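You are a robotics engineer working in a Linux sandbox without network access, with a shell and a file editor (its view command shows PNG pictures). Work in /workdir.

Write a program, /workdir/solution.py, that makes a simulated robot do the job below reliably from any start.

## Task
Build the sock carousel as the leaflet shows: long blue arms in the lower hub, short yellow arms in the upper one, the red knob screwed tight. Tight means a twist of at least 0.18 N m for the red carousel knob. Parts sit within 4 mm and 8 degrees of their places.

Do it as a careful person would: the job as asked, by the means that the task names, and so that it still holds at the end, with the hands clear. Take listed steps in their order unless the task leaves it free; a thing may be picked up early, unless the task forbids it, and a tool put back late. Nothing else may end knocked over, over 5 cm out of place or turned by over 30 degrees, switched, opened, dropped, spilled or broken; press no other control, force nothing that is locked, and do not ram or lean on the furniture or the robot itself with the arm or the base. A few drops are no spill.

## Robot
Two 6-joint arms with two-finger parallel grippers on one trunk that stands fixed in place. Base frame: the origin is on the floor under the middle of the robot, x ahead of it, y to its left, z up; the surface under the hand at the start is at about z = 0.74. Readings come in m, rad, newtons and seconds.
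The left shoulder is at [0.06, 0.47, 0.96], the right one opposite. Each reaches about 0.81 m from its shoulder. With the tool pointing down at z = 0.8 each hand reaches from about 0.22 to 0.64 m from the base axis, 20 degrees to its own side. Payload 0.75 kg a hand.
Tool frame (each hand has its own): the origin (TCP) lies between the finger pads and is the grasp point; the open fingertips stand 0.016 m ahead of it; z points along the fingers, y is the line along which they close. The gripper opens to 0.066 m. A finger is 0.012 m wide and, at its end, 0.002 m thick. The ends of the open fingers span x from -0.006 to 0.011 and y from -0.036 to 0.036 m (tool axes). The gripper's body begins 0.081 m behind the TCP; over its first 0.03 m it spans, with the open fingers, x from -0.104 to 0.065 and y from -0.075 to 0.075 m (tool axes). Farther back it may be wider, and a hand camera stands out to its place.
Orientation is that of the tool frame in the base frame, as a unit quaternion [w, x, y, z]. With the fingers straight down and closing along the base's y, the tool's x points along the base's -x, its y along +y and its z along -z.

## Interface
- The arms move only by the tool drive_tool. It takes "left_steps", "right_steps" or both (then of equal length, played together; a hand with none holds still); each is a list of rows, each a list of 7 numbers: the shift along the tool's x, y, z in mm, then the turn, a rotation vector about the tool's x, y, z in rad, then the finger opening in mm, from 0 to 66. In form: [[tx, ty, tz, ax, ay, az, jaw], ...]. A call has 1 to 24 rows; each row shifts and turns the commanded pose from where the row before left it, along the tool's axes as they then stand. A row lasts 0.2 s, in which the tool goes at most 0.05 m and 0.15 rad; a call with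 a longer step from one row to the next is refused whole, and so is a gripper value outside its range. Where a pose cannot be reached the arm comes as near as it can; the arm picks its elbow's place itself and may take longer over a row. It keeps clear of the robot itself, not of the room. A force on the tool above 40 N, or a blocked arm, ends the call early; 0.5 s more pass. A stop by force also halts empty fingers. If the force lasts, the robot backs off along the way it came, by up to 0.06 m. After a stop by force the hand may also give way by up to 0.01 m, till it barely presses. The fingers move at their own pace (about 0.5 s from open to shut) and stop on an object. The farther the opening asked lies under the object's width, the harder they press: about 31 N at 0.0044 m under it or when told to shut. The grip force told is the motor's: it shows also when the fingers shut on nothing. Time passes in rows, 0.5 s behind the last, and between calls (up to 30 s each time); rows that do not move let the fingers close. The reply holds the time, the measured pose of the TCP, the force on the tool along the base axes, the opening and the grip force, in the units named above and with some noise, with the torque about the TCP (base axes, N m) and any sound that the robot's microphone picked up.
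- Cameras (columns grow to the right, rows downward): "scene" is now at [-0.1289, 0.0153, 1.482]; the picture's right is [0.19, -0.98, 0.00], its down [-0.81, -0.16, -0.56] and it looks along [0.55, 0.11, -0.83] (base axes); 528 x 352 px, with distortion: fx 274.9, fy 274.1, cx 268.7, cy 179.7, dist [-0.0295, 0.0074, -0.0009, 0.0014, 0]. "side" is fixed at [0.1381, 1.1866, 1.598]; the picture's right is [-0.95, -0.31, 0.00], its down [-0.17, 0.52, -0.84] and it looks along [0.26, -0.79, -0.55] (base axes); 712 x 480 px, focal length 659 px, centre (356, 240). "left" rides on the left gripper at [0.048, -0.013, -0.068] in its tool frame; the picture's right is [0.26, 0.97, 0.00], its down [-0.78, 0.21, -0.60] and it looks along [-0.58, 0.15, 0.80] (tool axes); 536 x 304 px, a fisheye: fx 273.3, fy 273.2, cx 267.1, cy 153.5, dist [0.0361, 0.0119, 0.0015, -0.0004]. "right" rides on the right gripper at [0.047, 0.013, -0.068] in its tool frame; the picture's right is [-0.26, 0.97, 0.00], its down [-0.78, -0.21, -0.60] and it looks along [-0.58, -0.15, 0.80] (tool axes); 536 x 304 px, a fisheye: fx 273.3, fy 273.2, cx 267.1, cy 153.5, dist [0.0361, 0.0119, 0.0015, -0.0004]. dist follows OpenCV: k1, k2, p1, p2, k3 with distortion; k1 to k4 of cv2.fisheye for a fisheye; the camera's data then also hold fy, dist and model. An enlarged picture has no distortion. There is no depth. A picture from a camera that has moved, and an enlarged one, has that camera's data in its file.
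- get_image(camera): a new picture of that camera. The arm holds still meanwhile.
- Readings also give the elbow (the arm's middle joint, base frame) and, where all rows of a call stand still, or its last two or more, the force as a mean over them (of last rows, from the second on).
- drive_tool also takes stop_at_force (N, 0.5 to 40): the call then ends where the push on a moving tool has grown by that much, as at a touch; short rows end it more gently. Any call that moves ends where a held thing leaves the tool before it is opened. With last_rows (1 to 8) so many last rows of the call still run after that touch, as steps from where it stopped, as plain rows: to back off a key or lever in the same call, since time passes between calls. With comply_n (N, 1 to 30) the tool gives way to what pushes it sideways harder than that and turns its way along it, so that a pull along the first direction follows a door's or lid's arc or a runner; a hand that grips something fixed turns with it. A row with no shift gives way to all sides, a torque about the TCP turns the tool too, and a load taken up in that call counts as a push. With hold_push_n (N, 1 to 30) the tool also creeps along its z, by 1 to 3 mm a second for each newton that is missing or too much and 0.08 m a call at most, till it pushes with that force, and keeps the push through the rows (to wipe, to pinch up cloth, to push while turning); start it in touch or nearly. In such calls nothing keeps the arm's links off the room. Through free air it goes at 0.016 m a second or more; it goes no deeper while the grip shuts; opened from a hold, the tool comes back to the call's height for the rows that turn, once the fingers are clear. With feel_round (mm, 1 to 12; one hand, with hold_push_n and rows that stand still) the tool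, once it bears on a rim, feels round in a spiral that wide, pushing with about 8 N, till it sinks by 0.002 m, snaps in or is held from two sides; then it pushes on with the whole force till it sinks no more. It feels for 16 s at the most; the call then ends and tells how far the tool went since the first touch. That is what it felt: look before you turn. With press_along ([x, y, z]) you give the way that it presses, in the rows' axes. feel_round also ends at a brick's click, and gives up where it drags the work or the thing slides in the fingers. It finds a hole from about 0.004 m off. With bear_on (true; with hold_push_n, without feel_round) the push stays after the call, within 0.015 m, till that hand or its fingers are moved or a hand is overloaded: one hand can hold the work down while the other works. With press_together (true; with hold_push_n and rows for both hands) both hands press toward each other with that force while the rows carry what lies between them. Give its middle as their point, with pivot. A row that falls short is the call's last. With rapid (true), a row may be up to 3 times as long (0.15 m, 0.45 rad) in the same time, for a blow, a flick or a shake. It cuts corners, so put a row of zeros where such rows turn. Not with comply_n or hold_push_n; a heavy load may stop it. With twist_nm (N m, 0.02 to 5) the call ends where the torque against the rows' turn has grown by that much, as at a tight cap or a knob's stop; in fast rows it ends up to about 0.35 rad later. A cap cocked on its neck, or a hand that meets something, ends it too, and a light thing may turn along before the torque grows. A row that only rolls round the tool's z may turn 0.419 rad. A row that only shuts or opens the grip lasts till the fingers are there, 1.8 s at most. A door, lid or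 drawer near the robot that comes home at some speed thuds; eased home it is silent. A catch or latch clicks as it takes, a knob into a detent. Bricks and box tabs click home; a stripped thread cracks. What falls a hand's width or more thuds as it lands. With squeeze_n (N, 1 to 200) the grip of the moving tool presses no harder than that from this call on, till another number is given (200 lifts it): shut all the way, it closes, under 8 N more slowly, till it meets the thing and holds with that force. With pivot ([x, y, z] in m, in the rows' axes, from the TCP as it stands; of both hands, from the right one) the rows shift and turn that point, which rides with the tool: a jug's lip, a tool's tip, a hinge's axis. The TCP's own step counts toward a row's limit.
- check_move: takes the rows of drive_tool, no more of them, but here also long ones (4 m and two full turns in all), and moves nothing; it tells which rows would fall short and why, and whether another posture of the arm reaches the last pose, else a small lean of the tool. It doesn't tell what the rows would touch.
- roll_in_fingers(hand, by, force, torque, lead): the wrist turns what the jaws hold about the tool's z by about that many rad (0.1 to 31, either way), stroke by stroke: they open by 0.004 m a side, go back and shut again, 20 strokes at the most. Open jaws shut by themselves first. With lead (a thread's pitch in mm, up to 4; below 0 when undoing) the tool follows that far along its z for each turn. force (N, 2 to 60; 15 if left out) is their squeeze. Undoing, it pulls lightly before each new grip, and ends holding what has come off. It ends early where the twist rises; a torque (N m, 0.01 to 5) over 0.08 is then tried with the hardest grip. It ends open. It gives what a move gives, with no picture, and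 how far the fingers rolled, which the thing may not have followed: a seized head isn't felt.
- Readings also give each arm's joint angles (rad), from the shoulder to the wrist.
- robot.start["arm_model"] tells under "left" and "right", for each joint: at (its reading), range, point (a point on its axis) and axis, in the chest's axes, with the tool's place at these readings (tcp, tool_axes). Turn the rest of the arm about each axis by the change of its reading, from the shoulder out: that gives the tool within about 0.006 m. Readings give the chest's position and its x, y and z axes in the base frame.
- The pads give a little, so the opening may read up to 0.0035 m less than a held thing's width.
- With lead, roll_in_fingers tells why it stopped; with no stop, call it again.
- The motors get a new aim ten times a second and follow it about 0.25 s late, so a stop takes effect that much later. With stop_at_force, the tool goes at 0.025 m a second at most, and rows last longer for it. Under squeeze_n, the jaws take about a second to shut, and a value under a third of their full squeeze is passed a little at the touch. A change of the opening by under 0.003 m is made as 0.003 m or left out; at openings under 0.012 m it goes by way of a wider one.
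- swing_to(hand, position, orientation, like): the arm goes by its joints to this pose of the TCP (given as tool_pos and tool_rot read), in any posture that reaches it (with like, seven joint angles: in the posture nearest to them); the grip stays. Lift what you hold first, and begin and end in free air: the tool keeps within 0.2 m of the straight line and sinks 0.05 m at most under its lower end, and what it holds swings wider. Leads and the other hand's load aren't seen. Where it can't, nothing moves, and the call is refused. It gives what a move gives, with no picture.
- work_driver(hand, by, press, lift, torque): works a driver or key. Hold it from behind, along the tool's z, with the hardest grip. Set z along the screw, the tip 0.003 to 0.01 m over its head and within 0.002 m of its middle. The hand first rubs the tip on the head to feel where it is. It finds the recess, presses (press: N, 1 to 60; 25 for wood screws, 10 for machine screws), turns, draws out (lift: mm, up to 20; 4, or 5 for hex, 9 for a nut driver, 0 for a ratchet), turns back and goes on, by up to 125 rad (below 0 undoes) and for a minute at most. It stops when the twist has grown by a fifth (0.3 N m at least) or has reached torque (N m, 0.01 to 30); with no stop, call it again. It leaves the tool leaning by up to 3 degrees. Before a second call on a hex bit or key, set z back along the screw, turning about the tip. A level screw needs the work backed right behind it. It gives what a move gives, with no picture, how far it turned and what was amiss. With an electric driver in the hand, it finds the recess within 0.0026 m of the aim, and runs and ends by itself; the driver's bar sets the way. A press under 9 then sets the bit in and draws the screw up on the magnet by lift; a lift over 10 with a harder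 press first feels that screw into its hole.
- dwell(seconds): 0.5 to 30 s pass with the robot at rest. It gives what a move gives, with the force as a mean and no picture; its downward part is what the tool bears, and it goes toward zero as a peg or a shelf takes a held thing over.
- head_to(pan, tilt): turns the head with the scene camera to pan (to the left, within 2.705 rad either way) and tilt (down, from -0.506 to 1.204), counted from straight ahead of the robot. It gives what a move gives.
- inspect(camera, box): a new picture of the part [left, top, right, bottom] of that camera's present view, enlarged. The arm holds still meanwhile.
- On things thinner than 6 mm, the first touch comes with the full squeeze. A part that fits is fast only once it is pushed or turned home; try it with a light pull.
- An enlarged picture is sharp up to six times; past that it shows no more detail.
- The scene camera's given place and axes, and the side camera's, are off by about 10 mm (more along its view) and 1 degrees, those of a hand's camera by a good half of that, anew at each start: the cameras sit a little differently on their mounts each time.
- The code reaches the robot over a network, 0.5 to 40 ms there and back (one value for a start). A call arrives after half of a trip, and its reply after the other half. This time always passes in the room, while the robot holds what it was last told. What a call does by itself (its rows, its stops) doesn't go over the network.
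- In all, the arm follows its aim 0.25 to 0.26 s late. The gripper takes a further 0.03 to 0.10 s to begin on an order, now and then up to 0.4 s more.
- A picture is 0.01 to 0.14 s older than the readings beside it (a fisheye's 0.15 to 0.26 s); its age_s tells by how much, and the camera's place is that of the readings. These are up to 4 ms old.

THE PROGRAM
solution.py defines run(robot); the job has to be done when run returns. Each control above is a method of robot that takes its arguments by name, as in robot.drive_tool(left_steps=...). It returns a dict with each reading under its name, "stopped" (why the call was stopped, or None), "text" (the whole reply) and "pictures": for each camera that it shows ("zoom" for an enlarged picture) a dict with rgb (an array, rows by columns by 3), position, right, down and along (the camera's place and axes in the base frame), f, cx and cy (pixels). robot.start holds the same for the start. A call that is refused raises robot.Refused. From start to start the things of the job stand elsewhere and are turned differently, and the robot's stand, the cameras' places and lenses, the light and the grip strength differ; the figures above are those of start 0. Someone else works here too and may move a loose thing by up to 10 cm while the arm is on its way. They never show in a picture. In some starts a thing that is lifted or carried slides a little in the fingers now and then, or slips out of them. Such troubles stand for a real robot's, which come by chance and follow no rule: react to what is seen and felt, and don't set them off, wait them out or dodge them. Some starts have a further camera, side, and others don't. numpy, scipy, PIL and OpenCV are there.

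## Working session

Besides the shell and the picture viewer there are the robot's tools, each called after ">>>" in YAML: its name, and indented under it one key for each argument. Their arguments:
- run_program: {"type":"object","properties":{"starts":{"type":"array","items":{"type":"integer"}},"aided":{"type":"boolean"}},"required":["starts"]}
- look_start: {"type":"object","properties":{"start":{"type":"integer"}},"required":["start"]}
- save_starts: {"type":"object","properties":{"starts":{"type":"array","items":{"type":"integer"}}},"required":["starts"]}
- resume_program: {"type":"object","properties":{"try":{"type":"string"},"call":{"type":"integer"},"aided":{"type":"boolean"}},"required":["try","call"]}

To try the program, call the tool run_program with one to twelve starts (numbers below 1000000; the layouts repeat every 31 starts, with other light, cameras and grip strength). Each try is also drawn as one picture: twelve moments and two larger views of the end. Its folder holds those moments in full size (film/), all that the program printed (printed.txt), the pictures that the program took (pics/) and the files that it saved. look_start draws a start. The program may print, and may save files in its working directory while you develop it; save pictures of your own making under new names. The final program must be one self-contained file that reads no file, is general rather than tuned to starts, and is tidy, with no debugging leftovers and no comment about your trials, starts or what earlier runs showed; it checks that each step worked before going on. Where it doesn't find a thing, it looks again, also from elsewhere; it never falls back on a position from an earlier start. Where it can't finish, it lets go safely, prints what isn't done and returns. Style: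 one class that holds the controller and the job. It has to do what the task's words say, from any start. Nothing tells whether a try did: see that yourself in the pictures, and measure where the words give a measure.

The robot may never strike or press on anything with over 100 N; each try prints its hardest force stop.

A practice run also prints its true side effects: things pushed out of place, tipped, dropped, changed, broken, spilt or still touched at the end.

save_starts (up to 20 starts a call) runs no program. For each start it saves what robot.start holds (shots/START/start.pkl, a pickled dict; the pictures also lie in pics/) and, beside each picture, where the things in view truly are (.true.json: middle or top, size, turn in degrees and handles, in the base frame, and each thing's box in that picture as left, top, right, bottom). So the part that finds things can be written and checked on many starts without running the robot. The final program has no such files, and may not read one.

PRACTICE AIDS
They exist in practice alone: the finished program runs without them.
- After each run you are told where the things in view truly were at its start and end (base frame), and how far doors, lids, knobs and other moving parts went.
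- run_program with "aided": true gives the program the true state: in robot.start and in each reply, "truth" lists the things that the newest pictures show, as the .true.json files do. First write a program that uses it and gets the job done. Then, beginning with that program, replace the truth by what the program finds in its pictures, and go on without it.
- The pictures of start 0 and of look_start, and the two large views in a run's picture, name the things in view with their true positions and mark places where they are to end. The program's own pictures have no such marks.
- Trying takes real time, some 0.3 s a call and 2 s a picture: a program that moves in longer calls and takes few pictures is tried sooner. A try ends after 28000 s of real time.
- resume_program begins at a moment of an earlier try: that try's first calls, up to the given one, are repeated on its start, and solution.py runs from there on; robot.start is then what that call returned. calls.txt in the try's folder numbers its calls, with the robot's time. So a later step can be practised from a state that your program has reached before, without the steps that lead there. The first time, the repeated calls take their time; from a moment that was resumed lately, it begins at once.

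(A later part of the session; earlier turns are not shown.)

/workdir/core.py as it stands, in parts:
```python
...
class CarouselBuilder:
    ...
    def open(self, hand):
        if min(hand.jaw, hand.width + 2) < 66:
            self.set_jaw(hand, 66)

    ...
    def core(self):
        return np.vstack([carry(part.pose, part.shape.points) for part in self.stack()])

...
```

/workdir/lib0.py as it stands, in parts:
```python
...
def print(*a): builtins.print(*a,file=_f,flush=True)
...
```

```bash
cd /workdir; cat src/40_motion.py src/50_looking.py
```

```text
class CarouselBuilder:
    """Finds the parts, calibrates both arms on them, and builds the carousel."""

    def __init__(self, robot):
        self.robot, self.troubles = robot, (RuntimeError, robot.Refused)
        self.hands = self.left, self.right = [self.new_hand(name) for name in ("left", "right")]
        self.things, self.boards, self.sightings, self.lost = [], [], [], []
        self.front, self.eye, self.foot, self.site = np.array([300.0, 0, TABLE]), None, None, None
        self.sides, self.settled = np.array([-580.0, 580]), False
        self.random, self.daring, self.sag = np.random.default_rng(0), 0, 0
        self.note(robot.start)

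    def new_hand(self, name):
        start = self.robot.start
        hand = hand_from(start["arm_model"][name], np.array(start["chest position"]))
        hand.name, hand.side = name, np.sign(hand.shoulder[1])
        hand.mount = hand.nominal = inv(tool_reading(start, name)) @ camera_pose(start["pictures"][name])
        hand.offset, hand.band, hand.slack = np.zeros(6), np.zeros((2, 6)), np.zeros(6)
        hand.aim = hand.held = hand.grip = hand.grasp = hand.exit = None
        hand.jaw, hand.span = 66.0, 0
        return hand

    # ------------------------------------------------------------------------ moving

    def note(self, reply):
        """Takes over the readings of a reply."""
        self.reply, self.rested = reply, False
        for hand in self.hands:
            joints = hand.zero + hand.sign * np.degrees(reply[hand.name + "_joint angles"])[hand.moving]
            hand.read = joints + joint_step(hand, joints, gap(forward(hand, joints), tool_reading(reply, hand.name)), 2)
            hand.width = reply[hand.name + "_width"] * 1000
            self.update(hand)

    def check(self, reply):
        """Takes over the reply to a move, and raises if the move was cut short or a part slipped out."""
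        self.note(reply)
        for hand in self.hands:
            if hand.held and hand.width < hand.span - 4:
                thing, hand.held = hand.held, None
                self.miss(thing, "slipped out of the fingers")
        if reply["stopped"] or " short" in reply["text"] or " leant " in reply["text"]:
            raise RuntimeError(reply["stopped"] or "a move was hindered")

    def miss(self, thing, why):
        self.things.remove(thing)
        self.lost.append(thing)
        raise RuntimeError("the %s %s" % (thing.name, why))

    def update(self, hand):
        hand.q = hand.read + hand.offset
        hand.pose = forward(hand, hand.q)
        if hand.held:
            hand.held.pose = hand.pose @ hand.grip

    def rest(self):
        if not self.rested:
            self.check(self.robot.dwell(seconds=0.5))
            self.rested = True

    def lead(self, hand, q, way):
        """The command that brings the joints to q against sag and friction when they move the given ways."""
        low, high = friction_band(hand, q) + hand.band
        return q - hand.offset + (low + high) / 2 + way * (high - low) / 2

    def learn(self, hand, moved):
        """Learns the friction from where the joints that moved freely came to rest."""
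        for joint in np.flatnonzero(np.abs(moved) > 0.05):
            way = np.sign(moved[joint])
            miss = np.clip((hand.aim - self.lead(hand, hand.q, way))[joint], -0.4, 0.4)
            hand.band[:, joint] += miss * np.array([0.3, 0.15])[::-int(way)]

    def swing(self, hand, q):
        """One move along a straight line in joint space."""
        way = np.clip((q - hand.q) / 0.3, -1, 1)
        aim = np.clip(self.lead(hand, q, way), hand.low, hand.high)
        pose, like = forward(hand, aim), np.zeros(7)
        like[hand.moving] = np.radians((aim - hand.zero) * hand.sign)
        self.check(self.robot.swing_to(
            hand=hand.name, position=(pose[:3, 3] / 1000).tolist(), like=like.tolist(),
            orientation=np.roll(Rotation.from_matrix(pose[:3, :3]).as_quat(), 1).tolist()))
        hand.aim, hand.slack = aim, way * self.play(hand)

    def drive(self, hand, aims):
        """Plays commanded joint angles as rows."""
        rows, pose = [], forward(hand, hand.aim)
        for aim in aims:
            first, goal = pose, forward(hand, aim)
            step = gap(first, goal)
            count = int(max(norm(step[:3]) / 45, norm(step[3:]) / 0.14)) + 1
            for k in range(1, count + 1):
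                following = between(first, goal, k / count)
                rows.append([*gap(pose, following).tolist(), float(hand.jaw)])
                pose = following
        for k in range(0, len(rows), 24):
            self.check(self.robot.drive_tool(**{hand.name + "_steps": rows[k:k + 24]}))
        hand.aim = aims[-1]

    def follow(self, hand, path, free=True):
        """Moves through joint angles, a row for each."""
        before = hand.q
        ways = np.clip(np.diff([before, *path], axis=0) * len(path) / 0.2, -1, 1)
        self.drive(hand, [self.lead(hand, q, way) for q, way in zip([before, *path], [ways[0], *ways])])
        hand.slack = ways[-1] * self.play(hand)
        if free:
            self.learn(hand, (hand.q - before) * (ways[-1] == np.sign(hand.q - before)))

    def play(self, hand):
        """Half the width of the band in which each joint sticks."""
        low, high = friction_band(hand, hand.q) + hand.band
        return np.maximum(high - low, 0.1) / 2

    def excess(self, hand):
        """How much farther the command has run ahead of the hand than friction explains: the hand presses that way."""
        free = np.clip(hand.aim, self.lead(hand, hand.q, -1), self.lead(hand, hand.q, 1))
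        return (forward(hand, hand.aim) - forward(hand, free))[:3, 3]

    def shift(self, hand, vector, pitch=4.0):
        """Shifts the command without turning it, which the arm follows more finely than a turn."""
        command, before = forward(hand, hand.aim), hand.q
        options = postures(hand, at(*vector) @ command)
        if not options:
            raise RuntimeError("a shift is out of reach")
        count = min(int(norm(vector) / pitch) + 1, 24)
        row = [*(command[:3, :3].T @ vector / count).tolist(), 0, 0, 0, float(hand.jaw)]
        self.check(self.robot.drive_tool(**{hand.name + "_steps": [row] * count}))
        aim = min(options, key=lambda option: np.abs(option - hand.aim).max())
        moved, play = hand.q - before, self.play(hand)
        hand.slack = np.clip(hand.slack + aim - hand.aim - moved, -play, play)
        along = (np.abs(moved) > 0.08) & (moved * (aim - hand.aim) > 0)
        hand.slack[along], hand.aim = (np.sign(moved) * play)[along], aim

    def creep(self, hand, point, target, pitch=4.0):
        """Shifts the command so that a point of the tool's frame gets to a target, taking up the joints' play."""
        motion, play = jacobian(hand, hand.q), self.play(hand)
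        effect = hand.pose[:3, :3] @ (adjoint(at(*point)) @ motion)[:3]
        rates = np.transpose([joint_step(hand, hand.q, np.r_[axis, 0, 0, 0]) for axis in hand.pose[:3, :3]])
        vector = error = target - carry(hand.pose, point)
        for _ in range(80):
            taken = hand.slack + rates @ vector
            vector = vector + 0.4 * (error - effect @ (taken - np.clip(taken, -play, play)))
        self.shift(hand, vector, pitch)
        return target - carry(hand.pose, point)

    def line(self, hand, q, goal, pitch):
        """Joint angles along the straight line from a posture to a tool pose, or None."""
        first, path = forward(hand, q), []
        step = gap(first, goal)
        count = int(max(norm(step[:3]), norm(step[3:]) * 150) / pitch) + 1
        for k in range(1, count + 1):
            options = postures(hand, between(first, goal, k / count))
            q, last = min(options, key=lambda option: np.abs(option - q).max(), default=q + 360), q
            if np.abs(q - last).max() > 4 + pitch or (q < hand.low + 1).any() or (q > hand.high - 1).any():
                return None
            path.append(q)
        return path

    def glide(self, hand, goal, pitch=12, free=True):
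        """Moves the tool straight to a pose, a pitch in mm for each row."""
        path = self.line(hand, hand.q, goal, pitch)
        if path is None:
            raise RuntimeError("a straight move is out of reach")
        self.follow(hand, path, free)

    def set_jaw(self, hand, opening, squeeze=200):
        hand.jaw = opening
        self.note(self.robot.drive_tool(**{hand.name + "_steps": [[0, 0, 0, 0, 0, 0, float(opening)]] * 2},
                                        squeeze_n=squeeze))

    def open(self, hand):
        if min(hand.jaw, hand.width + 2) < 66:
            self.set_jaw(hand, 66)

    # ------------------------------------------------------------------------ keeping clear

    def obstacles(self, hand, but=(), other=None):
        """Points on all that a hand could meet, with the other hand in a posture or where it is."""
        clouds = [carry(thing.pose, thing.shape.points) for thing in self.things + self.boards
                  if thing is not hand.held and thing not in but]
        return np.vstack([*clouds, LEAFLET_ROOM + self.front, self.arm_points(self.other(hand), other)])

    def arm_points(self, hand, q=None):
        _, elbow, _, tool = links(hand, hand.q if q is None else q)
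        return np.vstack([carry(tool, hand_points(opening(hand))), carry(elbow, FOREARM_POINTS)])

    def other(self, hand):
        return self.right if hand is self.left else self.left

    def floor(self, points):
        """The height of the table, a board or the robot's stand under points, less the sag of the thing to be taken."""
        level = np.where(points[:, 0] < STAND_FRONT, STAND_TOP, TABLE)
        for board in self.boards:
            over = (np.abs(carry(inv(board.pose), points)[:, :2]) < board.shape.half).all(1)
            level[over] = TABLE + BOARD_TOP
        return level + self.sag

    def clearance(self, hand, q, cloud, jaw, load=None, limit=60.0):
        """The least room that the arm, its hand and what it carries have in a posture."""
        _, elbow, wrist, tool = links(hand, q)
        bodies = hand_bodies(jaw, load)
        room = room_round(bodies, carry(inv(tool), cloud), limit)
        corners = np.vstack([carry(tool @ pose, piece.corners) - pad * UP for pose, piece, pad in bodies]
                            + [wrist[:3, 3] - WRIST_RADIUS * UP])
        along = carry(inv(elbow), cloud)
        along[:, 2] -= np.clip(along[:, 2], 0, hand.fore)
        return min(room, (corners[:, 2] - self.floor(corners)).min(), norm(along, axis=1).min() - WRIST_RADIUS)

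    def room(self, hand, q, cloud):
        """The clearance of a hand as it is, with what it holds."""
        return self.clearance(hand, q, cloud, opening(hand), hand.held and Record(shape=hand.held.shape, grip=hand.grip))

    def passable(self, hand, a, b, cloud, margin):
        """Whether the line in joint space keeps a margin, which may be less near its ends."""
        poses = [forward(hand, a + (b - a) * share) for share in np.linspace(0, 1, 5)]
        length = sum(norm(gap(p, q) * (1, 1, 1, 130, 130, 130)) for p, q in zip(poses, poses[1:])) + 1
        first, last, done = self.room(hand, a, cloud), self.room(hand, b, cloud), 8
        while done < length:
            spare = self.room(hand, a + (b - a) * done / length, cloud) - min(
                margin, first - 3 + 0.15 * done, last - 3 + 0.15 * (length - done))
            if spare < 0:
                return False
            done += 10 + spare
        return last > 0

    def shifted(self, hand, q, shifts):
        """The postures next to one in which the tool is shifted, as far as there are any."""
        found = []
        for shift in shifts:
            options = postures(hand, at(*shift) @ forward(hand, q))
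            options = [option for option in options if (option > hand.low + 3).all() and (option < hand.high - 3).all()]
            found += sorted(options, key=lambda option: np.abs(option - q).max())[:1]
        return found

    def ways_out(self, hand, q, cloud):
        """Postures above and behind one, and beside it where there is most room."""
        pose = forward(hand, q)
        home = unit((hand.shoulder - pose[:3, 3]) * (1, 1, 0))
        shifts = [rise * UP + back * home for rise, back in ((60, 0), (130, 30), (60, 90), (220, 90))]
        found = self.shifted(hand, q, [*shifts, 10 * UP - 70 * pose[:3, 2]])
        if self.room(hand, q, cloud) < 25:
            aside = max(self.shifted(hand, q, ring(40, 15, 12)), default=q, key=lambda via: self.room(hand, (q + via) / 2, cloud))
            found += [aside, *self.shifted(hand, aside, shifts[1:])]
        return found

    def route(self, hand, goal, margin=25, scatter=0):
        """Postures through which the hand gets to a goal in free air, or None."""
        cloud = self.obstacles(hand)
        if self.passable(hand, hand.q, goal, cloud, margin):
            return [goal]
        park = self.park_posture(hand)
        vias = [via for q in (hand.q, goal, (hand.q + goal) / 2) for via in self.ways_out(hand, q, cloud)]
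        vias += [via for q in (hand.q, goal) for via in self.shifted(hand, q, self.random.normal(15 * UP, 45, (scatter, 3)))]
        vias += [park, np.r_[park[:5], hand.q[5]], np.r_[park[:5], goal[5]]]
        nodes = [hand.q, goal, *(via for via in vias if self.room(hand, via, cloud) > margin)]
        pace = np.array([1, 1, 1, 0.5, 0.5, 0.3])
        costs = np.array([[np.abs((a - b) * pace).max() + 15 for b in nodes] for a in nodes])
        costs[0, 1], checked = np.inf, set()
        while True:
            lengths, previous = dijkstra(costs, indices=0, return_predecessors=True)
            if np.isinf(lengths[1]):
                return None
            way = [1]
            while way[0]:
                way.insert(0, previous[way[0]])
            for i, j in zip(way, way[1:]):
                if (i, j) not in checked and not self.passable(hand, nodes[i], nodes[j], cloud, margin):
                    costs[i, j] = np.inf
                    break
                checked.add((i, j))
            else:
                return [nodes[i] for i in way[1:]]

    def travel(self, hand, goal, polite=True):
        """Goes to a posture through free air; the other hand makes way if it has to and is empty."""
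        other = self.other(hand)
        polite = polite and not other.held and np.abs(other.q - self.park_posture(other)).max() > 5
        crowded = polite and self.room(hand, goal, self.arm_points(other)) < 24
        way = None if crowded else self.route(hand, goal)
        if way is None and polite:
            self.park(other)
        way = way or self.route(hand, goal) or self.route(hand, goal, 10) or self.route(hand, goal, 10, 20)
        if way is None:
            raise RuntimeError("no free way for the %s hand" % hand.name)
        for goal in way:
            self.leg(hand, goal)

    def leg(self, hand, goal):
        """Follows a line in joint space, in halves where the robot would not take it in one swing."""
        places = np.array([forward(hand, q)[:3, 3] for q in np.linspace(hand.q, goal, 9)])
        bulge = norm(places - np.linspace(places[0], places[-1], 9), axis=1).max()
        if bulge < 130 and places[:, 2].min() > min(places[0, 2], places[-1, 2]) - 30:
            try:
                return self.swing(hand, goal)
            except self.robot.Refused:
                if np.abs(goal - hand.q).max() < 15:
                    raise
        self.leg(hand, (hand.q + goal) / 2)
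        self.leg(hand, goal)

    def park_posture(self, hand):
        return inverse(hand, at(300, hand.shoulder[1] + 60 * hand.side, 1030) @ rz(15 * hand.side) @ ry(170))

    def park(self, hand):
        if np.abs(hand.q - self.park_posture(hand)).max() > 3:
            self.travel(hand, self.park_posture(hand), False)

    # ------------------------------------------------------------------------ looking

    def screens(self, *hands):
        """The robot's hands and forearms, which hide things from the cameras."""
        found = []
        for hand in hands or self.hands:
            found += [(pose, piece, None) for pose, piece in zip(finger_poses(hand.pose, hand.width), FINGERS)]
            found += [(hand.pose, piece, None) for piece in HAND_BODY[:3]]
            found.append((links(hand, hand.q)[1], FOREARM, None))
        return found

    def enlarged(self, camera, spots, most):
        lens = self.robot.start["pictures"][camera]
        boxes = boxes_over(spots * lens["f"] + (lens["cx"], lens["cy"]), np.array(lens["rgb"].shape[1::-1]), most,
                           1.5 if camera == "scene" else 1)
        self.rest()
        return stitched([self.robot.inspect(camera=camera, box=box)["pictures"]["zoom"] for box in boxes])

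    def snap(self, hand, points, margin=12, most=300):
        """An enlarged picture from a hand's camera that holds the points."""
        self.rest()
        pose = hand.pose @ hand.mount
        local = (carry(inv(pose), points)[:, None] + ring(margin, 0, 8)).reshape(-1, 3)
        aside = norm(local[:, :2], axis=1, keepdims=True)
        spots = local[:, :2] / aside * np.minimum(np.arctan2(aside, local[:, 2:]), 0.9)
        shot = shot_from(self.enlarged(hand.name, spots, most), pose)
        shot.hand, shot.read, shot.screens, shot.points = hand, hand.read, self.screens(), points
        return shot

    def overview(self, points, margin=15):
        """An enlarged picture from the scene camera that holds the points."""
        local = (carry(inv(self.eye), points)[:, None] + ring(margin, 0, 8)).reshape(-1, 3)
        shot = shot_from(self.enlarged("scene", local[:, :2] / local[:, 2:], 85), self.eye)
        shot.screens, shot.doubt = self.screens(), (1.0, 0.05)
        return shot

    def viewpoint(self, hand, points, span, bearing, rise, roll=None, extra=np.zeros((0, 3)), screens=(), unlike=()):
        """A free posture from which the hand's camera sees points from about a bearing and an elevation."""
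        cloud, target = np.vstack([self.obstacles(hand), extra]), (points.min(0) + points.max(0)) / 2
        sight, options = unit(hand.mount[:3, :3] @ (0, -0.17, 1)), []
        held = swing_onto(sight, UP) @ at(*-hand.mount[:3, 3])
        for turn, tilt, far in itertools.product(range(-80, 81, 20), (0, -12, 12, -25), (1, 1.3)):
            view = at(*target) @ rz(bearing + turn) @ ry(-90 - min(rise + tilt, 90)) @ at(z=-span * far)
            cost = abs(turn) * np.cos(np.radians(rise)) + abs(tilt) + 40 * (far - 1)
            cost += sum(4 * max(55 - angle(view[:3, 2], target - shot.pose[:3, 3]), 0) for shot in unlike)
            for spin in range(-180, 180, 24):
                q = inverse(hand, view @ rz(spin) @ held, 8)
                if q is not None:
                    effort = np.abs(q - hand.q).max() / 6 if roll is None else abs(q[5] - roll)
                    options.append((cost + effort + abs(q[3]) / 6, q))
        best, least = None, np.inf
        for cost, q in sorted(options, key=lambda option: option[0]):
            if cost > least:
                break
            cost += 150 * self.hidden(hand, q, points, screens)
            if cost < least and self.room(hand, q, cloud) > 25:
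                best, least = q, cost
        return best

    def hidden(self, hand, q, points, screens=()):
        """The share of points that a hand's camera would not see from a posture."""
        tool = forward(hand, q)
        camera = tool @ hand.mount
        fingers = [(pose, piece, None) for pose, piece in zip(finger_poses(tool, hand.jaw - 4), FINGERS)]
        local = carry(inv(camera), points)
        return (covered(camera[:3, 3], points, [*fingers, *screens]) | (np.abs(local[:, 1]) > 0.55 * local[:, 2])).mean()

    def look(self, hand, points, span, bearing, rise, margin=12, most=300, **options):
        """Takes a hand's camera to see points; gives its picture, or None where it cannot get to."""
        q = self.viewpoint(hand, points, span, bearing, rise, **options)
        if q is None:
            return None
        self.travel(hand, q)
        return self.snap(hand, points, margin, most)

    def locate(self, thing, shot, span, turns=(0,), doubt=(8, 6)):
        """Searches a thing within a span of where it is expected, and fits it to a picture."""
        thing.pose = best_move(thing, [shot], grid(span, 2.5), turns)
        fit([thing], [spread(*doubt, placed(thing.pose, 0))], [Record(**vars(shot))], (20, 14, 10, 6, 4, 3, 2))
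        return thing.match
```

```bash
cd /workdir; cat src/55_calibrating.py src/60_finding.py; cat ed.py
```

```text
    # ------------------------------------------------------------------------ calibrating

    def camera(self, hand, read):
        return forward(hand, read + hand.offset) @ hand.mount

    def record(self, thing, shot):
        """Keeps where one picture shows a thing, as seen from the camera."""
        seen = Record(shape=thing.shape, pose=thing.pose)
        still = Record(**{**vars(shot), "doubt": (0.01, 0.001)})
        covariance = fit([seen], [spread(10, 10)], [still], (3, 2))
        if seen.match > 0.6:
            covariance += spread(0.2, 0.1, inv(shot.pose) @ seen.pose)
            self.sightings.append(Record(hand=shot.hand, read=shot.read, relative=inv(still.pose) @ seen.pose,
                                         weight=inv(np.linalg.cholesky(covariance)), place=thing.place))

    def calibrate(self):
        """Finds the joint offsets and camera mounts with which all sightings of each thing agree."""
        places = list({id(sighting.place): sighting.place for sighting in self.sightings}.values())
        first = {id(body): 12 * k for k, body in enumerate(self.hands)}
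        first.update({id(place): 24 + 6 * k for k, place in enumerate(places)})
        doubts = [np.diag([0.6, 0.6, 0.6, 2, 2, 2]) ** 2, spread(7, 0.6)] * 2 + [spread(100, 30)] * len(places)
        stiffness = 1 / np.diag(block_diag(*doubts))
        for tolerance in 1e5, 1e3, 100, 30, 30:
            normal, pull = np.diag(stiffness), np.zeros(len(stiffness))
            pull[:24] = stiffness[:24] * np.concatenate([np.r_[-hand.offset, gap(hand.mount, hand.nominal)]
                                                         for hand in self.hands])
            for place in places:
                if place.flat:
                    index = first[id(place)] + np.array([2, 3, 4])
                    weights = np.array([2, 0.002, 0.002]) ** -2.0
                    normal[index, index] += weights
                    pull[index] += weights * (TABLE - place.pose[2, 3], -place.pose[2, 1], place.pose[2, 0])
            for sighting in self.sightings:
                hand, relative = sighting.hand, sighting.relative
                miss = sighting.weight @ gap(self.camera(hand, sighting.read) @ relative, sighting.place.pose)
                slopes = sighting.weight @ np.c_[adjoint(hand.mount @ relative) @ jacobian(hand, sighting.read + hand.offset),
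                                                 adjoint(relative), -np.eye(6)]
                index = np.r_[first[id(hand)] + np.arange(12), first[id(sighting.place)] + np.arange(6)]
                sighting.miss, trust = norm(miss), 1 / (1 + miss @ miss / tolerance)
                normal[np.ix_(index, index)] += trust * slopes.T @ slopes
                pull[index] += trust * slopes.T @ miss
            steps = np.linalg.solve(normal, pull).reshape(-1, 6)
            for hand, offset, mount in zip(self.hands, steps[0:4:2], steps[1:4:2]):
                hand.offset, hand.mount = hand.offset + offset, nudge(hand.mount, mount)
                self.update(hand)
            for place, step in zip(places, steps[4:]):
                place.pose = nudge(place.pose, step)

    def calibrate_on(self, hand, hub):
        """Looks at a hub from all round, and calibrates the hand after each look."""
        home = heading(hand.shoulder - hub.pose[:3, 3])
        hub.place, turns, misses = Record(pose=hub.pose, flat=False), range(0, 72, 9), 0
        for turn, rise, roll in (0, 70, 0), (0, 80, -110), (50, 45, 0), (0, 35, 0), (-50, 45, 0), (0, 80, 110):
            shot = self.look(hand, carry(hub.pose, hub.shape.key), 130, home + turn, rise, 15 + 3 * len(turns), roll=roll)
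            seen = Record(shape=hub.shape, pose=hub.pose, place=hub.place)
            if shot and self.locate(seen, shot, 40, turns) > 0.7:
                if len(turns) > 1:
                    hub.place.pose, turns = seen.pose, (0,)
                self.record(seen, shot)
                self.calibrate()
                hub.pose = hub.place.pose
            elif shot:
                misses += 1
                if misses > 1:
                    raise RuntimeError("the %s is no longer in its place" % hub.name)

    # ------------------------------------------------------------------------ finding

    def seat_on_floor(self, thing, eye):
        """Slides a thing along the line of sight till it rests on the table, a board or a rack."""
        for _ in range(2):
            points = carry(thing.pose, thing.shape.points)
            drop = (points[:, 2] - self.floor(points)).min()
            if thing.shape.kind == "arm" and thing.pose[2, 2] > 0.9 and any(self.on_rack(thing, board) for board in self.boards):
                drop = thing.pose[2, 3] - TABLE - RAIL_TOP
            ray = points.mean(0) - eye
            thing.pose = at(*-ray * drop / ray[2]) @ thing.pose

    def on_rack(self, arm, board):
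        x, y, _ = carry(inv(board.pose) @ arm.pose, [(0, 0, 0), (arm.shape.end, 0, 0)]).T
        return x.min() < 21 and x.max() > 63 and abs(y.mean()) < 100

    def search(self, name, shots, region):
        """The pose in which a thing that is not yet known fits the pictures best."""
        model, known = SHAPES[name], screens_of(self.things + self.boards)
        masks, found = [unexplained(shot, self.things) for shot in shots], []
        views = [Record(**{**vars(shot), "screens": shot.screens + known}) for shot in shots]
        shifts = np.vstack([grid(9, 3) + (0, 0, z) for z in ((-4, 0, 4) if len(shots) > 1 else (0,))])
        doubts = [spread((8, 8, 2), (0.2, 0.2, 3))] if model.kind in ("board", "foot") else [spread(5, 0.7), spread(5, 8)]
        groups = [slice(None)] + [slice(k, k + 1) for k in range(len(shots)) if len(shots) > 1]
        for group, sign in itertools.product(groups, signs(model)):
            for blob in blobs(shots[group], masks[group], sign, region, sign.count):
                trials = [Record(name=name, shape=model, pose=blob @ pose, fitted=False, task=None, arms={}, proud=0)
                          for pose in sign.poses]
                for trial in trials:
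                    if len(shots[group]) == 1 and model.kind != "board":
                        self.seat_on_floor(trial, shots[group][0].pose[:3, 3])
                    scores = slide(trial, views, shifts, 2.5)
                    trial.pose, trial.score = at(*shifts[scores.argmax()]) @ trial.pose, scores.max()
                for trial, doubt in itertools.product(sorted(trials, key=lambda trial: -trial.score)[:4], doubts):
                    found.append(Record(**vars(trial)))
                    found[-1].merit = merit(found[-1], doubt, views, masks) * sign.trust
                    if not self.on_table(carry(found[-1].pose, model.middle), 5):
                        found[-1].merit, found[-1].match = -np.inf, 0
                best = max(found, key=lambda trial: trial.merit)
                if best.match > 0.7:
                    break
            if best.match > 0.7:
                break
        best = right_way_round(best, views)
        for shot in shots:
            shot.layers.clear()
        return best

    def area(self, side):
        """Where on the table the things of a side (1 is left, 0 the middle) may be."""
        x, y = PLAN[..., 0] - self.front[0], PLAN[..., 1] - self.front[1]
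        return self.on_table(PLAN, 10) & (x < np.where(np.abs(y) < 290, 400, 440)) & (y * side > 0 if side else np.abs(y) < 200)

    def on_table(self, points, margin):
        x, y = points[..., 0], points[..., 1]
        return (x > self.front[0] + margin) & (y > self.sides[0] + 2 * margin) & (y < self.sides[1] - 2 * margin)

    def first_look(self):
        """Finds everything roughly with the scene camera."""
        self.things, self.boards, self.sightings = [], [], []
        self.note(self.robot.head_to(pan=self.daring * self.random.normal() / 200, tilt=0.87))
        self.rest()
        self.eye = camera_pose(self.robot.get_image(camera="scene")["pictures"]["scene"])
        shot = self.overview(TABLE_VIEW)
        self.boards = [self.search(hand.name + " board", [shot], self.area(hand.side)) for hand in self.hands]
        self.find_table_edges(shot)
        self.foot = self.search("foot", [shot], self.area(0))
        self.things = [self.foot]
        for hand in self.hands:
            for name in PARTS[hand.name]:
                self.things.append(self.search(name, [shot], self.area(hand.side)))
        return shot

    def find_table_edges(self, shot):
        middle = np.mean([board.pose[:3, 3] for board in self.boards], 0)
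        view = plan_view([shot], [unexplained(shot, [])], "white", TABLE)
        profile = np.median(view[:, np.abs(PLAN[0, :, 1] - middle[1]) < 420], 1)
        rises = np.flatnonzero((profile[3:] - profile[:-3] > 0.07) & (PLAN[3:, 0, 0] < middle[0] - 165))
        self.front = np.array([PLAN[rises[-1] + 1, 0, 0] if len(rises) else middle[0] - 190, middle[1], TABLE])
        profile = np.median(view[np.abs(PLAN[:, 0, 0] - self.front[0] - 210) < 190], 0)
        dark = PLAN[0, profile < -0.3, 1] - middle[1]
        self.sides = middle[1] + np.array([dark[dark < -540].max(initial=-620), dark[dark > 540].min(initial=620)])

    def calibrate_all(self, shot):
        """Calibrates both hands on the hubs and the foot, then the scene camera on the same things."""
        foot, marks = self.foot, [self.foot, self.thing("blue hub"), self.thing("yellow hub")]
        rough, key = [mark.pose[:3, 3] for mark in marks], self.foot.shape.key
        foot.place = Record(pose=foot.pose, flat=True)
        for hand, hub in zip(self.hands, marks[1:]):
            self.calibrate_on(hand, hub)
            for points, span, rise in (key[key[:, 2] < 60], 230, 50), (key[key[:, 2] > 150], 150, 30):
                view = self.look(hand, carry(foot.pose, points), span, heading(hand.shoulder - foot.pose[:3, 3]), rise, 30)
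                if view and self.locate(foot, view, 35, doubt=(8, 0.5)) > 0.5:
                    self.record(foot, view)
            self.calibrate()
            foot.pose = foot.place.pose
            self.park(hand)
        for mark in marks:
            mark.pose = mark.place.pose
        shot.pose, shot.doubt = at(*np.mean([mark.pose[:3, 3] for mark in marks] - np.array(rough), 0)) @ shot.pose, (15, 1.5)
        fit(marks, [spread(0.3, 0.1)] * 3, [shot], (20, 14, 10, 6, 4, 3, 2))
        if min(mark.match for mark in marks) < 0.5 - self.daring / 50:
            raise RuntimeError("the hands' cameras and the scene camera disagree")
        self.eye = shot.pose
        self.find_table_edges(shot)

    def thing(self, name):
        return next(thing for thing in self.things if thing.name == name)

    def loose(self, hand):
        return [thing for thing in self.things if thing.name in PARTS[hand.name] and not thing.fitted]

    def survey(self, hand):
        """Finds the board and the loose parts of a hand's side in pictures from three places."""
        board, loose = self.boards[self.hands.index(hand)], self.loose(hand)
        points = np.vstack([carry(board.pose, board.shape.solids[0].corners)]
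                           + [carry(thing.pose, thing.shape.key[:6]) for thing in loose if thing.match > 0.6])
        shots = [self.overview(points, 60)]
        shots += [self.look(hand, points, 300, bearing * hand.side, rise, 40, 170) for bearing, rise in ((180, 85), (90, 50))]
        self.interpret(hand, [shot for shot in shots if shot])
        return shots

    def interpret(self, hand, shots):
        board, loose = self.boards[self.hands.index(hand)], self.loose(hand)
        self.things = [thing for thing in self.things if thing not in loose]
        self.boards.remove(board)
        board = self.search(board.name, shots, self.area(hand.side))
        self.boards.insert(self.hands.index(hand), board)
        shots[0].doubt, flat = (5, 0.1), spread(5, (0.5, 0.5, 3))
        fit([board], [flat], shots, (10, 7, 5, 3, 2))
        shots[0].doubt = (1, 0.05)
        for thing in loose:
            self.things.append(self.search(thing.name, shots, self.area(hand.side)))
        good = [thing for thing in self.loose(hand) if thing.match > 0.5]
        fit([board, *good], [flat] + [spread(3, 3)] * len(good), shots, (5, 3, 2, 2))

    def examine(self, thing):
        """Finds a loose part afresh in two close pictures; False if it is no longer there."""
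        middle, points = carry(thing.pose, thing.shape.middle), carry(thing.pose, thing.shape.key)
        hand = self.nearest_first(thing)[0]
        home, span = heading(hand.shoulder - middle), 110 + 1.2 * thing.shape.radius
        side = home + wrap(heading(thing.pose[:3, 0]) + 90 - home, 180) if thing.shape.kind == "arm" else home
        screens = screens_of([other for other in self.things + self.boards if other is not thing])
        self.open(hand)
        shots = [self.look(hand, points, span, bearing + self.daring * self.random.normal(), rise, 25, screens=screens)
                 for bearing, rise in ((side, 42), (home, 88))]
        shots = [shot for shot in shots if shot]
        self.things.remove(thing)
        self.sag = 0
        found = self.search(thing.name, shots, norm(PLAN[..., :2] - middle[:2], axis=2) < 30) if shots else None
        self.things.append(thing)
        thing.match = found.match if found else 0
        there = thing.match > max(0.55, 0 if thing.shape.colour else 0.75 - self.daring / 100)
        if there:
            thing.pose = found.pose
        return there

    def views_of_table(self):
        """Sets of pictures that together show the whole table, with the region that each is good for."""
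        yield [self.overview(TABLE_VIEW)], self.area(1) | self.area(0) | self.area(-1)
        for hand, y in (self.left, 330), (self.right, -330), (self.left, 110), (self.right, -110):
            middle = self.front + (170, y, 0)
            points = block((-150, 150), (-130, 130), (0,)) + middle
            shots = [self.look(hand, points, 300, bearing * hand.side, rise, 40, 170) for bearing, rise in ((180, 85), (90, 50))]
            self.park(hand)
            if any(shots):
                yield list(filter(None, shots)), (np.abs(PLAN - middle)[..., :2] < 190).all(-1) & self.on_table(PLAN, 10)

    def found_on_table(self, thing):
        """Looks all over the table for a lost part."""
        for hand in self.hands:
            self.park(hand)
        for shots, region in self.views_of_table():
            found = self.search(thing.name, shots, region)
            if found.match > 0.5:
                thing.pose = found.pose
                self.things.append(thing)
                there = self.examine(thing)
                self.things.remove(thing)
                if there:
                    return True
        return False

    def find_again(self, thing):
        """Looks for a lost part in the place it was being fitted to, then all over the table, then there again."""
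        if not (thing.task and self.confirm(thing)):
            if self.found_on_table(thing):
                thing.task = None
            elif not (thing.task and self.confirm(thing)):
                raise RuntimeError("the %s is nowhere to be seen" % thing.name)
        self.lost.remove(thing)
        self.things.append(thing)
        if thing.fitted:
            self.restack(self.foot)
import glob
def find(old):
    hits=[p for p in sorted(glob.glob('/workdir/src/*.py')) if old in open(p).read()]
    assert len(hits)==1,(hits,old[:70]); return hits[0]
def sub(old,new):
    p=find(old); s=open(p).read(); assert s.count(old)==1,('many',old[:70]); open(p,'w').write(s.replace(old,new))
def cut(start,end,new):
    p=find(start); s=open(p).read(); i=s.index(start); j=s.index(end,i) if end else len(s); open(p,'w').write(s[:i]+new+s[j:])
```

```bash
cd /workdir; for d in runs/030*; do echo $d $(grep CHECKPOINT $d/log.txt | sed -n '1p;$p' | awk '{print $NF}' | tr '\n' ' '); done; free -m; awk 'length>120' core.py | wc -l; awk 'length>125' core.py | wc -l;  awk 'length>125 {print FILENAME": "FNR": "length}' src/*.py; python3 - <<'E'
import re,ast
s=open('/workdir/core.py').read()
t=ast.parse(s)
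names=[n.name for n in ast.walk(t) if isinstance(n,(ast.FunctionDef,ast.ClassDef))]
for n in ast.walk(t):
    if isinstance(n,ast.Assign) and n.col_offset==0:
        for x in ast.walk(n):
            if isinstance(x,ast.Name) and isinstance(x.ctx,ast.Store): names.append(x.id)
for n in set(names):
    c=len(re.findall(r'\b'+n+r'\b',s))
    if c<2: print('unused',n)
# attributes set but never read
st={x.attr for x in ast.walk(t) if isinstance(x,ast.Attribute) and isinstance(x.ctx,ast.Store)}
ld={x.attr for x in ast.walk(t) if isinstance(x,ast.Attribute) and isinstance(x.ctx,ast.Load)}
print('never read',st-ld)
kw={k.arg for x in ast.walk(t) if isinstance(x,ast.Call) and getattr(x.func,'id','')=='Record' for k in x.keywords}
print('record fields never read',kw-ld)
for f in ast.walk(t):
    if isinstance(f,ast.FunctionDef):
        stn={x.id for x in ast.walk(f) if isinstance(x,ast.Name) and isinstance(x.ctx,ast.Store)}|{a.arg for a in f.args.args}
        ldn={x.id for x in ast.walk(f) if isinstance(x,ast.Name) and isinstance(x.ctx,ast.Load)}
        u=stn-ldn-{'_','self'}
        if u: print(f.name,u)
print([f.name for f in ast.walk(t) if isinstance(f,ast.FunctionDef) and not ast.get_docstring(f) and f.col_offset<=4 and f.end_lineno-f.lineno>5])
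E
python3 -m pyflakes core.py 2>&1 | head
```

```text
runs/030_start113 311 311
runs/030_start118 464 464
runs/030_start80 330 330
runs/030_start84 409 409
runs/030_start86 348 348
runs/030_start89 450 450
runs/030_start90 310 310
runs/030_start91 304 304
runs/030_start92 305 305
               total        used        free      shared  buff/cache   available
Mem:            3984         415        2949          13         898        3569
Swap:              0           0           0
43
15
src/20_shapes.py: 45: 134
src/25_models.py: 14: 127
src/25_models.py: 45: 130
src/25_models.py: 49: 129
src/40_motion.py: 242: 130
src/55_calibrating.py: 37: 126
src/60_finding.py: 9: 129
src/60_finding.py: 53: 128
src/60_finding.py: 101: 126
src/60_finding.py: 120: 126
src/60_finding.py: 165: 129
src/70_handling.py: 177: 130
src/70_handling.py: 184: 130
src/75_placing.py: 170: 127
src/80_arms.py: 15: 127
unused __init__
never read set()
record fields never read {None}
['silhouette', 'add', '__init__', 'new_hand', 'find_table_edges', 'interpret', 'pick_up', 'hand_over', 'prepare', 'build']
python3.13: No module named pyflakes
```

```bash
cd /workdir; awk 'length>120 {print FILENAME":"FNR":"$0}' src/*.py; python3 -m black --version; which black ruff autopep8 yapf
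```

```text
src/20_shapes.py:45:                  points=skin(solids), key=skin(solids[:len(pieces)], 12), middle=middle, radius=norm(corners - middle, axis=1).max(),
src/25_models.py:14:    return shape("arm", colour, [bar, tenon], extras=[block((x - 4.5, x + 4.5), (-3.3, 3.3), (-23, 0)) for x in pegs], end=end)
src/25_models.py:38:    "cover": shape("cover", "teal", [lathe((28, 10.7), (28, 18.8), (22.3, 23), (11, 26)), lathe((11.5, 0), (11.5, 10.7))],
src/25_models.py:45:HOLDS = {"foot": {60: 10, 90: 10, 150: 10, 215: 10}, "post": {60: 24, 45: 24}, "hub": {14: 58, 17: 58}, "spool": {42: 23, 34: 23},
src/25_models.py:49:PARTS = {"left": ["blue hub", "knob", *["blue arm"] * 5, "post"], "right": ["yellow hub", "cover", *["yellow arm"] * 5, "spool"]}
src/25_models.py:120:    """Ways to hold an arm: across its bar, edgewise by a peg, or over both; a skewed one squares up as the jaws shut."""
src/30_vision.py:277:    middles = [np.clip(low + (high - low) * (np.array(k) + 0.5) / counts, half, size - half) for k in np.ndindex(*counts)]
src/32_mosaic.py:15:        part = cv2.warpAffine(np.float32(np.dstack([tile["rgb"] * weight, weight])), np.c_[scale * np.eye(2), shift], size)
src/35_search.py:125:        return Record(layer=name, outline=outline, heights=heights, turns=turns, polarity=polarity, count=count, trust=trust,
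src/35_search.py:145:            found.append(sign(name, (75, 22, 0, 10), [12, 20], model.middle, [ry(-90)], range(-90, 90, 10), polarity, 3))
src/40_motion.py:211:        return self.clearance(hand, q, cloud, opening(hand), hand.held and Record(shape=hand.held.shape, grip=hand.grip))
src/40_motion.py:242:            aside = max(self.shifted(hand, q, ring(40, 15, 12)), default=q, key=lambda via: self.room(hand, (q + via) / 2, cloud))
src/40_motion.py:253:        vias += [via for q in (hand.q, goal) for via in self.shifted(hand, q, self.random.normal(15 * UP, 45, (scatter, 3)))]
src/50_looking.py:67:        return (covered(camera[:3, 3], points, [*fingers, *screens]) | (np.abs(local[:, 1]) > 0.55 * local[:, 2])).mean()
src/55_calibrating.py:37:                slopes = sighting.weight @ np.c_[adjoint(hand.mount @ relative) @ jacobian(hand, sighting.read + hand.offset),
src/55_calibrating.py:55:            shot = self.look(hand, carry(hub.pose, hub.shape.key), 130, home + turn, rise, 15 + 3 * len(turns), roll=roll)
src/60_finding.py:9:            if thing.shape.kind == "arm" and thing.pose[2, 2] > 0.9 and any(self.on_rack(thing, board) for board in self.boards):
src/60_finding.py:24:        doubts = [spread((8, 8, 2), (0.2, 0.2, 3))] if model.kind in ("board", "foot") else [spread(5, 0.7), spread(5, 8)]
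src/60_finding.py:53:        return self.on_table(PLAN, 10) & (x < np.where(np.abs(y) < 290, 400, 440)) & (y * side > 0 if side else np.abs(y) < 200)
src/60_finding.py:93:                view = self.look(hand, carry(foot.pose, points), span, heading(hand.shoulder - foot.pose[:3, 3]), rise, 30)
src/60_finding.py:101:        shot.pose, shot.doubt = at(*np.mean([mark.pose[:3, 3] for mark in marks] - np.array(rough), 0)) @ shot.pose, (15, 1.5)
src/60_finding.py:120:        shots += [self.look(hand, points, 300, bearing * hand.side, rise, 40, 170) for bearing, rise in ((180, 85), (90, 50))]
src/60_finding.py:165:            shots = [self.look(hand, points, 300, bearing * hand.side, rise, 40, 170) for bearing, rise in ((180, 85), (90, 50))]
src/60_finding.py:168:                yield list(filter(None, shots)), (np.abs(PLAN - middle)[..., :2] < 190).all(-1) & self.on_table(PLAN, 10)
src/70_handling.py:143:        poses = [hand.pose @ pads @ ry(turn) @ inv(pads) @ grip for turn in (0, -3, 3, -6, 6, -10, 10, -15, 15, -21, 21)]
src/70_handling.py:177:        rooms = [min(room, 5) + self.clearance(hand, end, cloud, 0, None, 15) / 5 - 0.1 * k for k, (room, end) in enumerate(ways)]
src/70_handling.py:184:        merits = np.minimum(self.off_way(spots), 280) + np.minimum(spots[:, 0] - self.front[0], 110) / 2 - np.abs(reach - 400) / 4
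src/70_handling.py:202:            if q is not None and strain(q) < 20 + self.daring and self.clearance(hand, q, cloud, hand.width, None, 8) > 0.5:
src/70_handling.py:244:                found[hand, grasp.style] = next(self.takeovers(grasp.grip, grasp.width, wanted(hand)[:150]), (np.inf, None))
src/70_handling.py:322:        shot = self.look(taker, carry(thing.pose, thing.shape.key), 190, heading(taker.shoulder - thing.pose[:3, 3]), 25, 20,
src/75_placing.py:28:            q = self.viewpoint(viewer, task.points(), span, bearing, task.rise, extra=self.arm_points(hand, task.way.low),
src/75_placing.py:170:            shot = self.look(hand, points, 220, heading(hand.shoulder - base.pose[:3, 3]) + self.daring * self.random.normal(),
src/75_placing.py:194:        """The best posture from which to lower a round part along the rod, and how far above its seat it has to go free."""
src/75_placing.py:198:            top, bottom = (placed(rz(bearing), self.foot.pose[:3, 3] + z * UP) @ inv(grip) for z in (ROD_TOP + 25, seat))
src/75_placing.py:353:                 + 2 * np.maximum(self.front[0] + 80 - sites[:, 0], 0) + 1000 * (boards.min(0) < min(84, boards[0, 0] - 1)))
src/75_placing.py:405:            if not 30 < grasp.style[1] < 85 or any(q is None or self.clearance(hand, q, clouds[hand], 30) < 8 for q in way):
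src/80_arms.py:15:                ways.append(Record(cost=strain(q) + strain(low) / 2 + 90 / room + 40 * cramped, heading=bearing, q=q, low=low))
src/80_arms.py:21:        others = [bearing for bearing in range(0, 360, 20) if min(abs(wrap(bearing - slot)) for slot in slots.values()) > 6]
src/80_arms.py:42:            bearings = np.linspace(first - 20 * way, first + turn - np.degrees(girth / radius) * way, int(abs(turn) / 5) + 6)
src/80_arms.py:84:        shots = [self.look(hand, points, 270, heading(hand.shoulder - hub.pose[:3, 3]), 55, 20), self.overview(points, 20)]
src/80_arms.py:126:                costs[key] = self.way_in(hand, grasp.grip, hub, True).cost + 0.3 * grasp.middle[0] if upright else np.inf
src/80_arms.py:170:                                      carry(arm.pose, np.vstack([block((-6, 6), (-4, 4), (-20, -10, 10)), (70, 0, 5)]))]))
src/80_arms.py:183:                if low is not None and high is not None and all(self.clearance(hand, q, cloud, 0) > 2 for q in (low, high)):
python3.13: No module named black
which: no black in (/usr/local/sbin:/usr/local/bin:/usr/sbin:/usr/bin:/sbin:/bin)
which: no ruff in (/usr/local/sbin:/usr/local/bin:/usr/sbin:/usr/bin:/sbin:/bin)
which: no autopep8 in (/usr/local/sbin:/usr/local/bin:/usr/sbin:/usr/bin:/sbin:/bin)
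which: no yapf in (/usr/local/sbin:/usr/local/bin:/usr/sbin:/usr/bin:/sbin:/bin)
```

```bash
cd /workdir; for d in runs/029* runs/030*; do echo $d; awk '/STEP 19/{f=1} f && /locate/ && /knob/' $d/log.txt | cut -c1-150; done; echo; grep -h " locate" runs/030*/log.txt runs/029*/log.txt | awk '{for(i=1;i<=NF;i++) if($i=="locate"){ if ($(i+3)<0.56) print $(i+2),$(i+3),$(i+4)}}' | sort | head -60
```

```text
runs/029_start77
 locate 247 knob 0.88 88 [ 438.61 -105.97  970.37] [ 3.79 -2.25  0.   -0.   -0.    0.02]
 locate 256 knob 0.86 85 [ 438.22 -100.52  963.42] [ 8.92 -0.42  0.01 -0.   -0.    0.02]
runs/029_start78
 locate 228 knob 0.96 110 [431.66 107.92 974.26] [ 0.04 -3.89 -0.01 -0.    0.   -0.04]
 locate 237 knob 0.97 115 [438.77 108.22 966.64] [ 3.86 -9.91  0.   -0.   -0.    0.07]
runs/029_start79
 locate 244 knob 0.71 49 [437.61 109.72 970.19] [-0.09 -1.81 -0.01 -0.    0.   -0.04]
 locate 253 knob 0.76 59 [439.9  112.01 963.13] [ 3.03 -2.65  0.   -0.   -0.   -0.02]
runs/029_start81
 locate 244 knob 0.93 99 [431.91 104.72 972.65] [ 0.1  -1.25 -0.01  0.   -0.    0.03]
 locate 253 knob 0.88 88 [431.79 105.08 964.61] [ 0.42 -1.04 -0.   -0.    0.   -0.1 ]
runs/029_start82
runs/029_start83
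 locate 224 knob 0.96 107 [ 435.2  -102.89  972.37] [-3.5   5.59 -0.08  0.   -0.   -0.03]
 locate 233 knob 0.91 96 [433.56 -97.13 964.82] [-9.25  4.07 -0.07 -0.    0.    0.01]
runs/029_start85
 locate 203 knob 0.87 96 [441.24 118.73 972.37] [-0.55 -3.22 -0.01  0.    0.    0.04]
 locate 212 knob 0.72 57 [444.66 119.77 964.56] [ 2.02 -5.69 -0.01 -0.   -0.   -0.02]
runs/029_start87
runs/029_start88
 locate 216 knob 0.73 52 [381.05  85.36 975.91] [-0.21  1.96 -0.02  0.   -0.   -0.  ]
 locate 225 knob 0.77 61 [383.81  83.79 968.67] [ 2.48  3.63 -0.04  0.    0.    0.02]
runs/030_start113
 locate 207 knob 0.87 92 [430.75 104.97 973.73] [-0.06 -2.71 -0.04 -0.    0.   -0.06]
 locate 216 knob 0.93 106 [433.05 104.83 965.71] [ 0.35 -4.97 -0.05 -0.    0.    0.  ]
runs/030_start118
 locate 248 knob 0.91 100 [439.51 113.37 973.07] [ 1.22 -3.17 -0.02  0.    0.    0.02]
 locate 257 knob 0.83 82 [441.21 113.7  965.15] [ 2.34 -4.48 -0.06  0.   -0.    0.05]
runs/030_start80
 locate 234 knob 0.81 71 [444.31 115.86 972.29] [ 0.96 -0.07  0.02  0.    0.   -0.01]
 locate 243 knob 0.72 53 [452.67 117.43 964.58] [-6.1   4.68 -0.05 -0.    0.    0.04]
runs/030_start84
 locate 248 knob 0.98 119 [ 447.06 -108.66  970.63] [ 0.18 11.49 -0.11  0.    0.   -0.01]
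 locate 258 knob 0.95 114 [449.3  -98.76 963.03] [-7.21 18.41  0.06  0.   -0.    0.02]
runs/030_start86
 locate 244 knob 0.93 106 [393.85 -51.09 969.51] [ 0.79 12.53 -0.02  0.   -0.   -0.02]
 locate 254 knob 0.07 -105 [390.91 -46.91 964.09] [-4.26 13.44 -0.2   0.   -0.   -0.  ]
 locate 263 knob 0.82 78 [390.37 -40.06 965.19] [-0.46  9.6  -0.19  0.    0.    0.01]
runs/030_start89
 locate 242 knob 0.92 103 [443.19 114.19 973.23] [-0.74  2.99 -0.02  0.   -0.   -0.02]
 locate 251 knob 0.87 93 [446.98 114.66 965.37] [-4.18  4.55 -0.11  0.   -0.   -0.04]
runs/030_start90
 locate 198 knob 0.95 101 [422.64 107.88 976.58] [-0.88  0.23 -0.    0.    0.   -0.03]
 locate 207 knob 0.98 111 [429.07 108.01 968.87] [-7.12  1.78  0.06  0.   -0.    0.13]
runs/030_start91
 locate 230 knob 0.71 49 [442.41 114.06 970.96] [-0.39  0.4  -0.   -0.    0.    0.03]
 locate 240 knob 0.69 46 [451.95 114.63 963.35] [-7.56  6.71 -0.19  0.   -0.   -0.06]
runs/030_start92
 locate 216 knob 0.93 98 [436.84 106.78 972.19] [ 0.31 -2.62 -0.06 -0.    0.   -0.01]
 locate 225 knob 0.94 100 [439.79 108.43 964.82] [ 3.6  -3.49 -0.06  0.   -0.    0.01]

arm 0.49 -2
arm 0.49 -3
arm 0.51 3
arm 0.54 11
arm 0.54 11
arm 0.54 12
arm 0.54 13
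arm 0.54 14
arm 0.55 13
cover 0.40 -23
cover 0.46 -9
cover 0.49 -1
foot 0.42 -60
foot 0.50 0
foot 0.51 3
foot 0.51 4
foot 0.51 4
foot 0.51 5
foot 0.52 12
foot 0.55 14
foot 0.55 28
hub 0.09 -284
hub 0.14 -160
knob 0.07 -105
post 0.55 6
```

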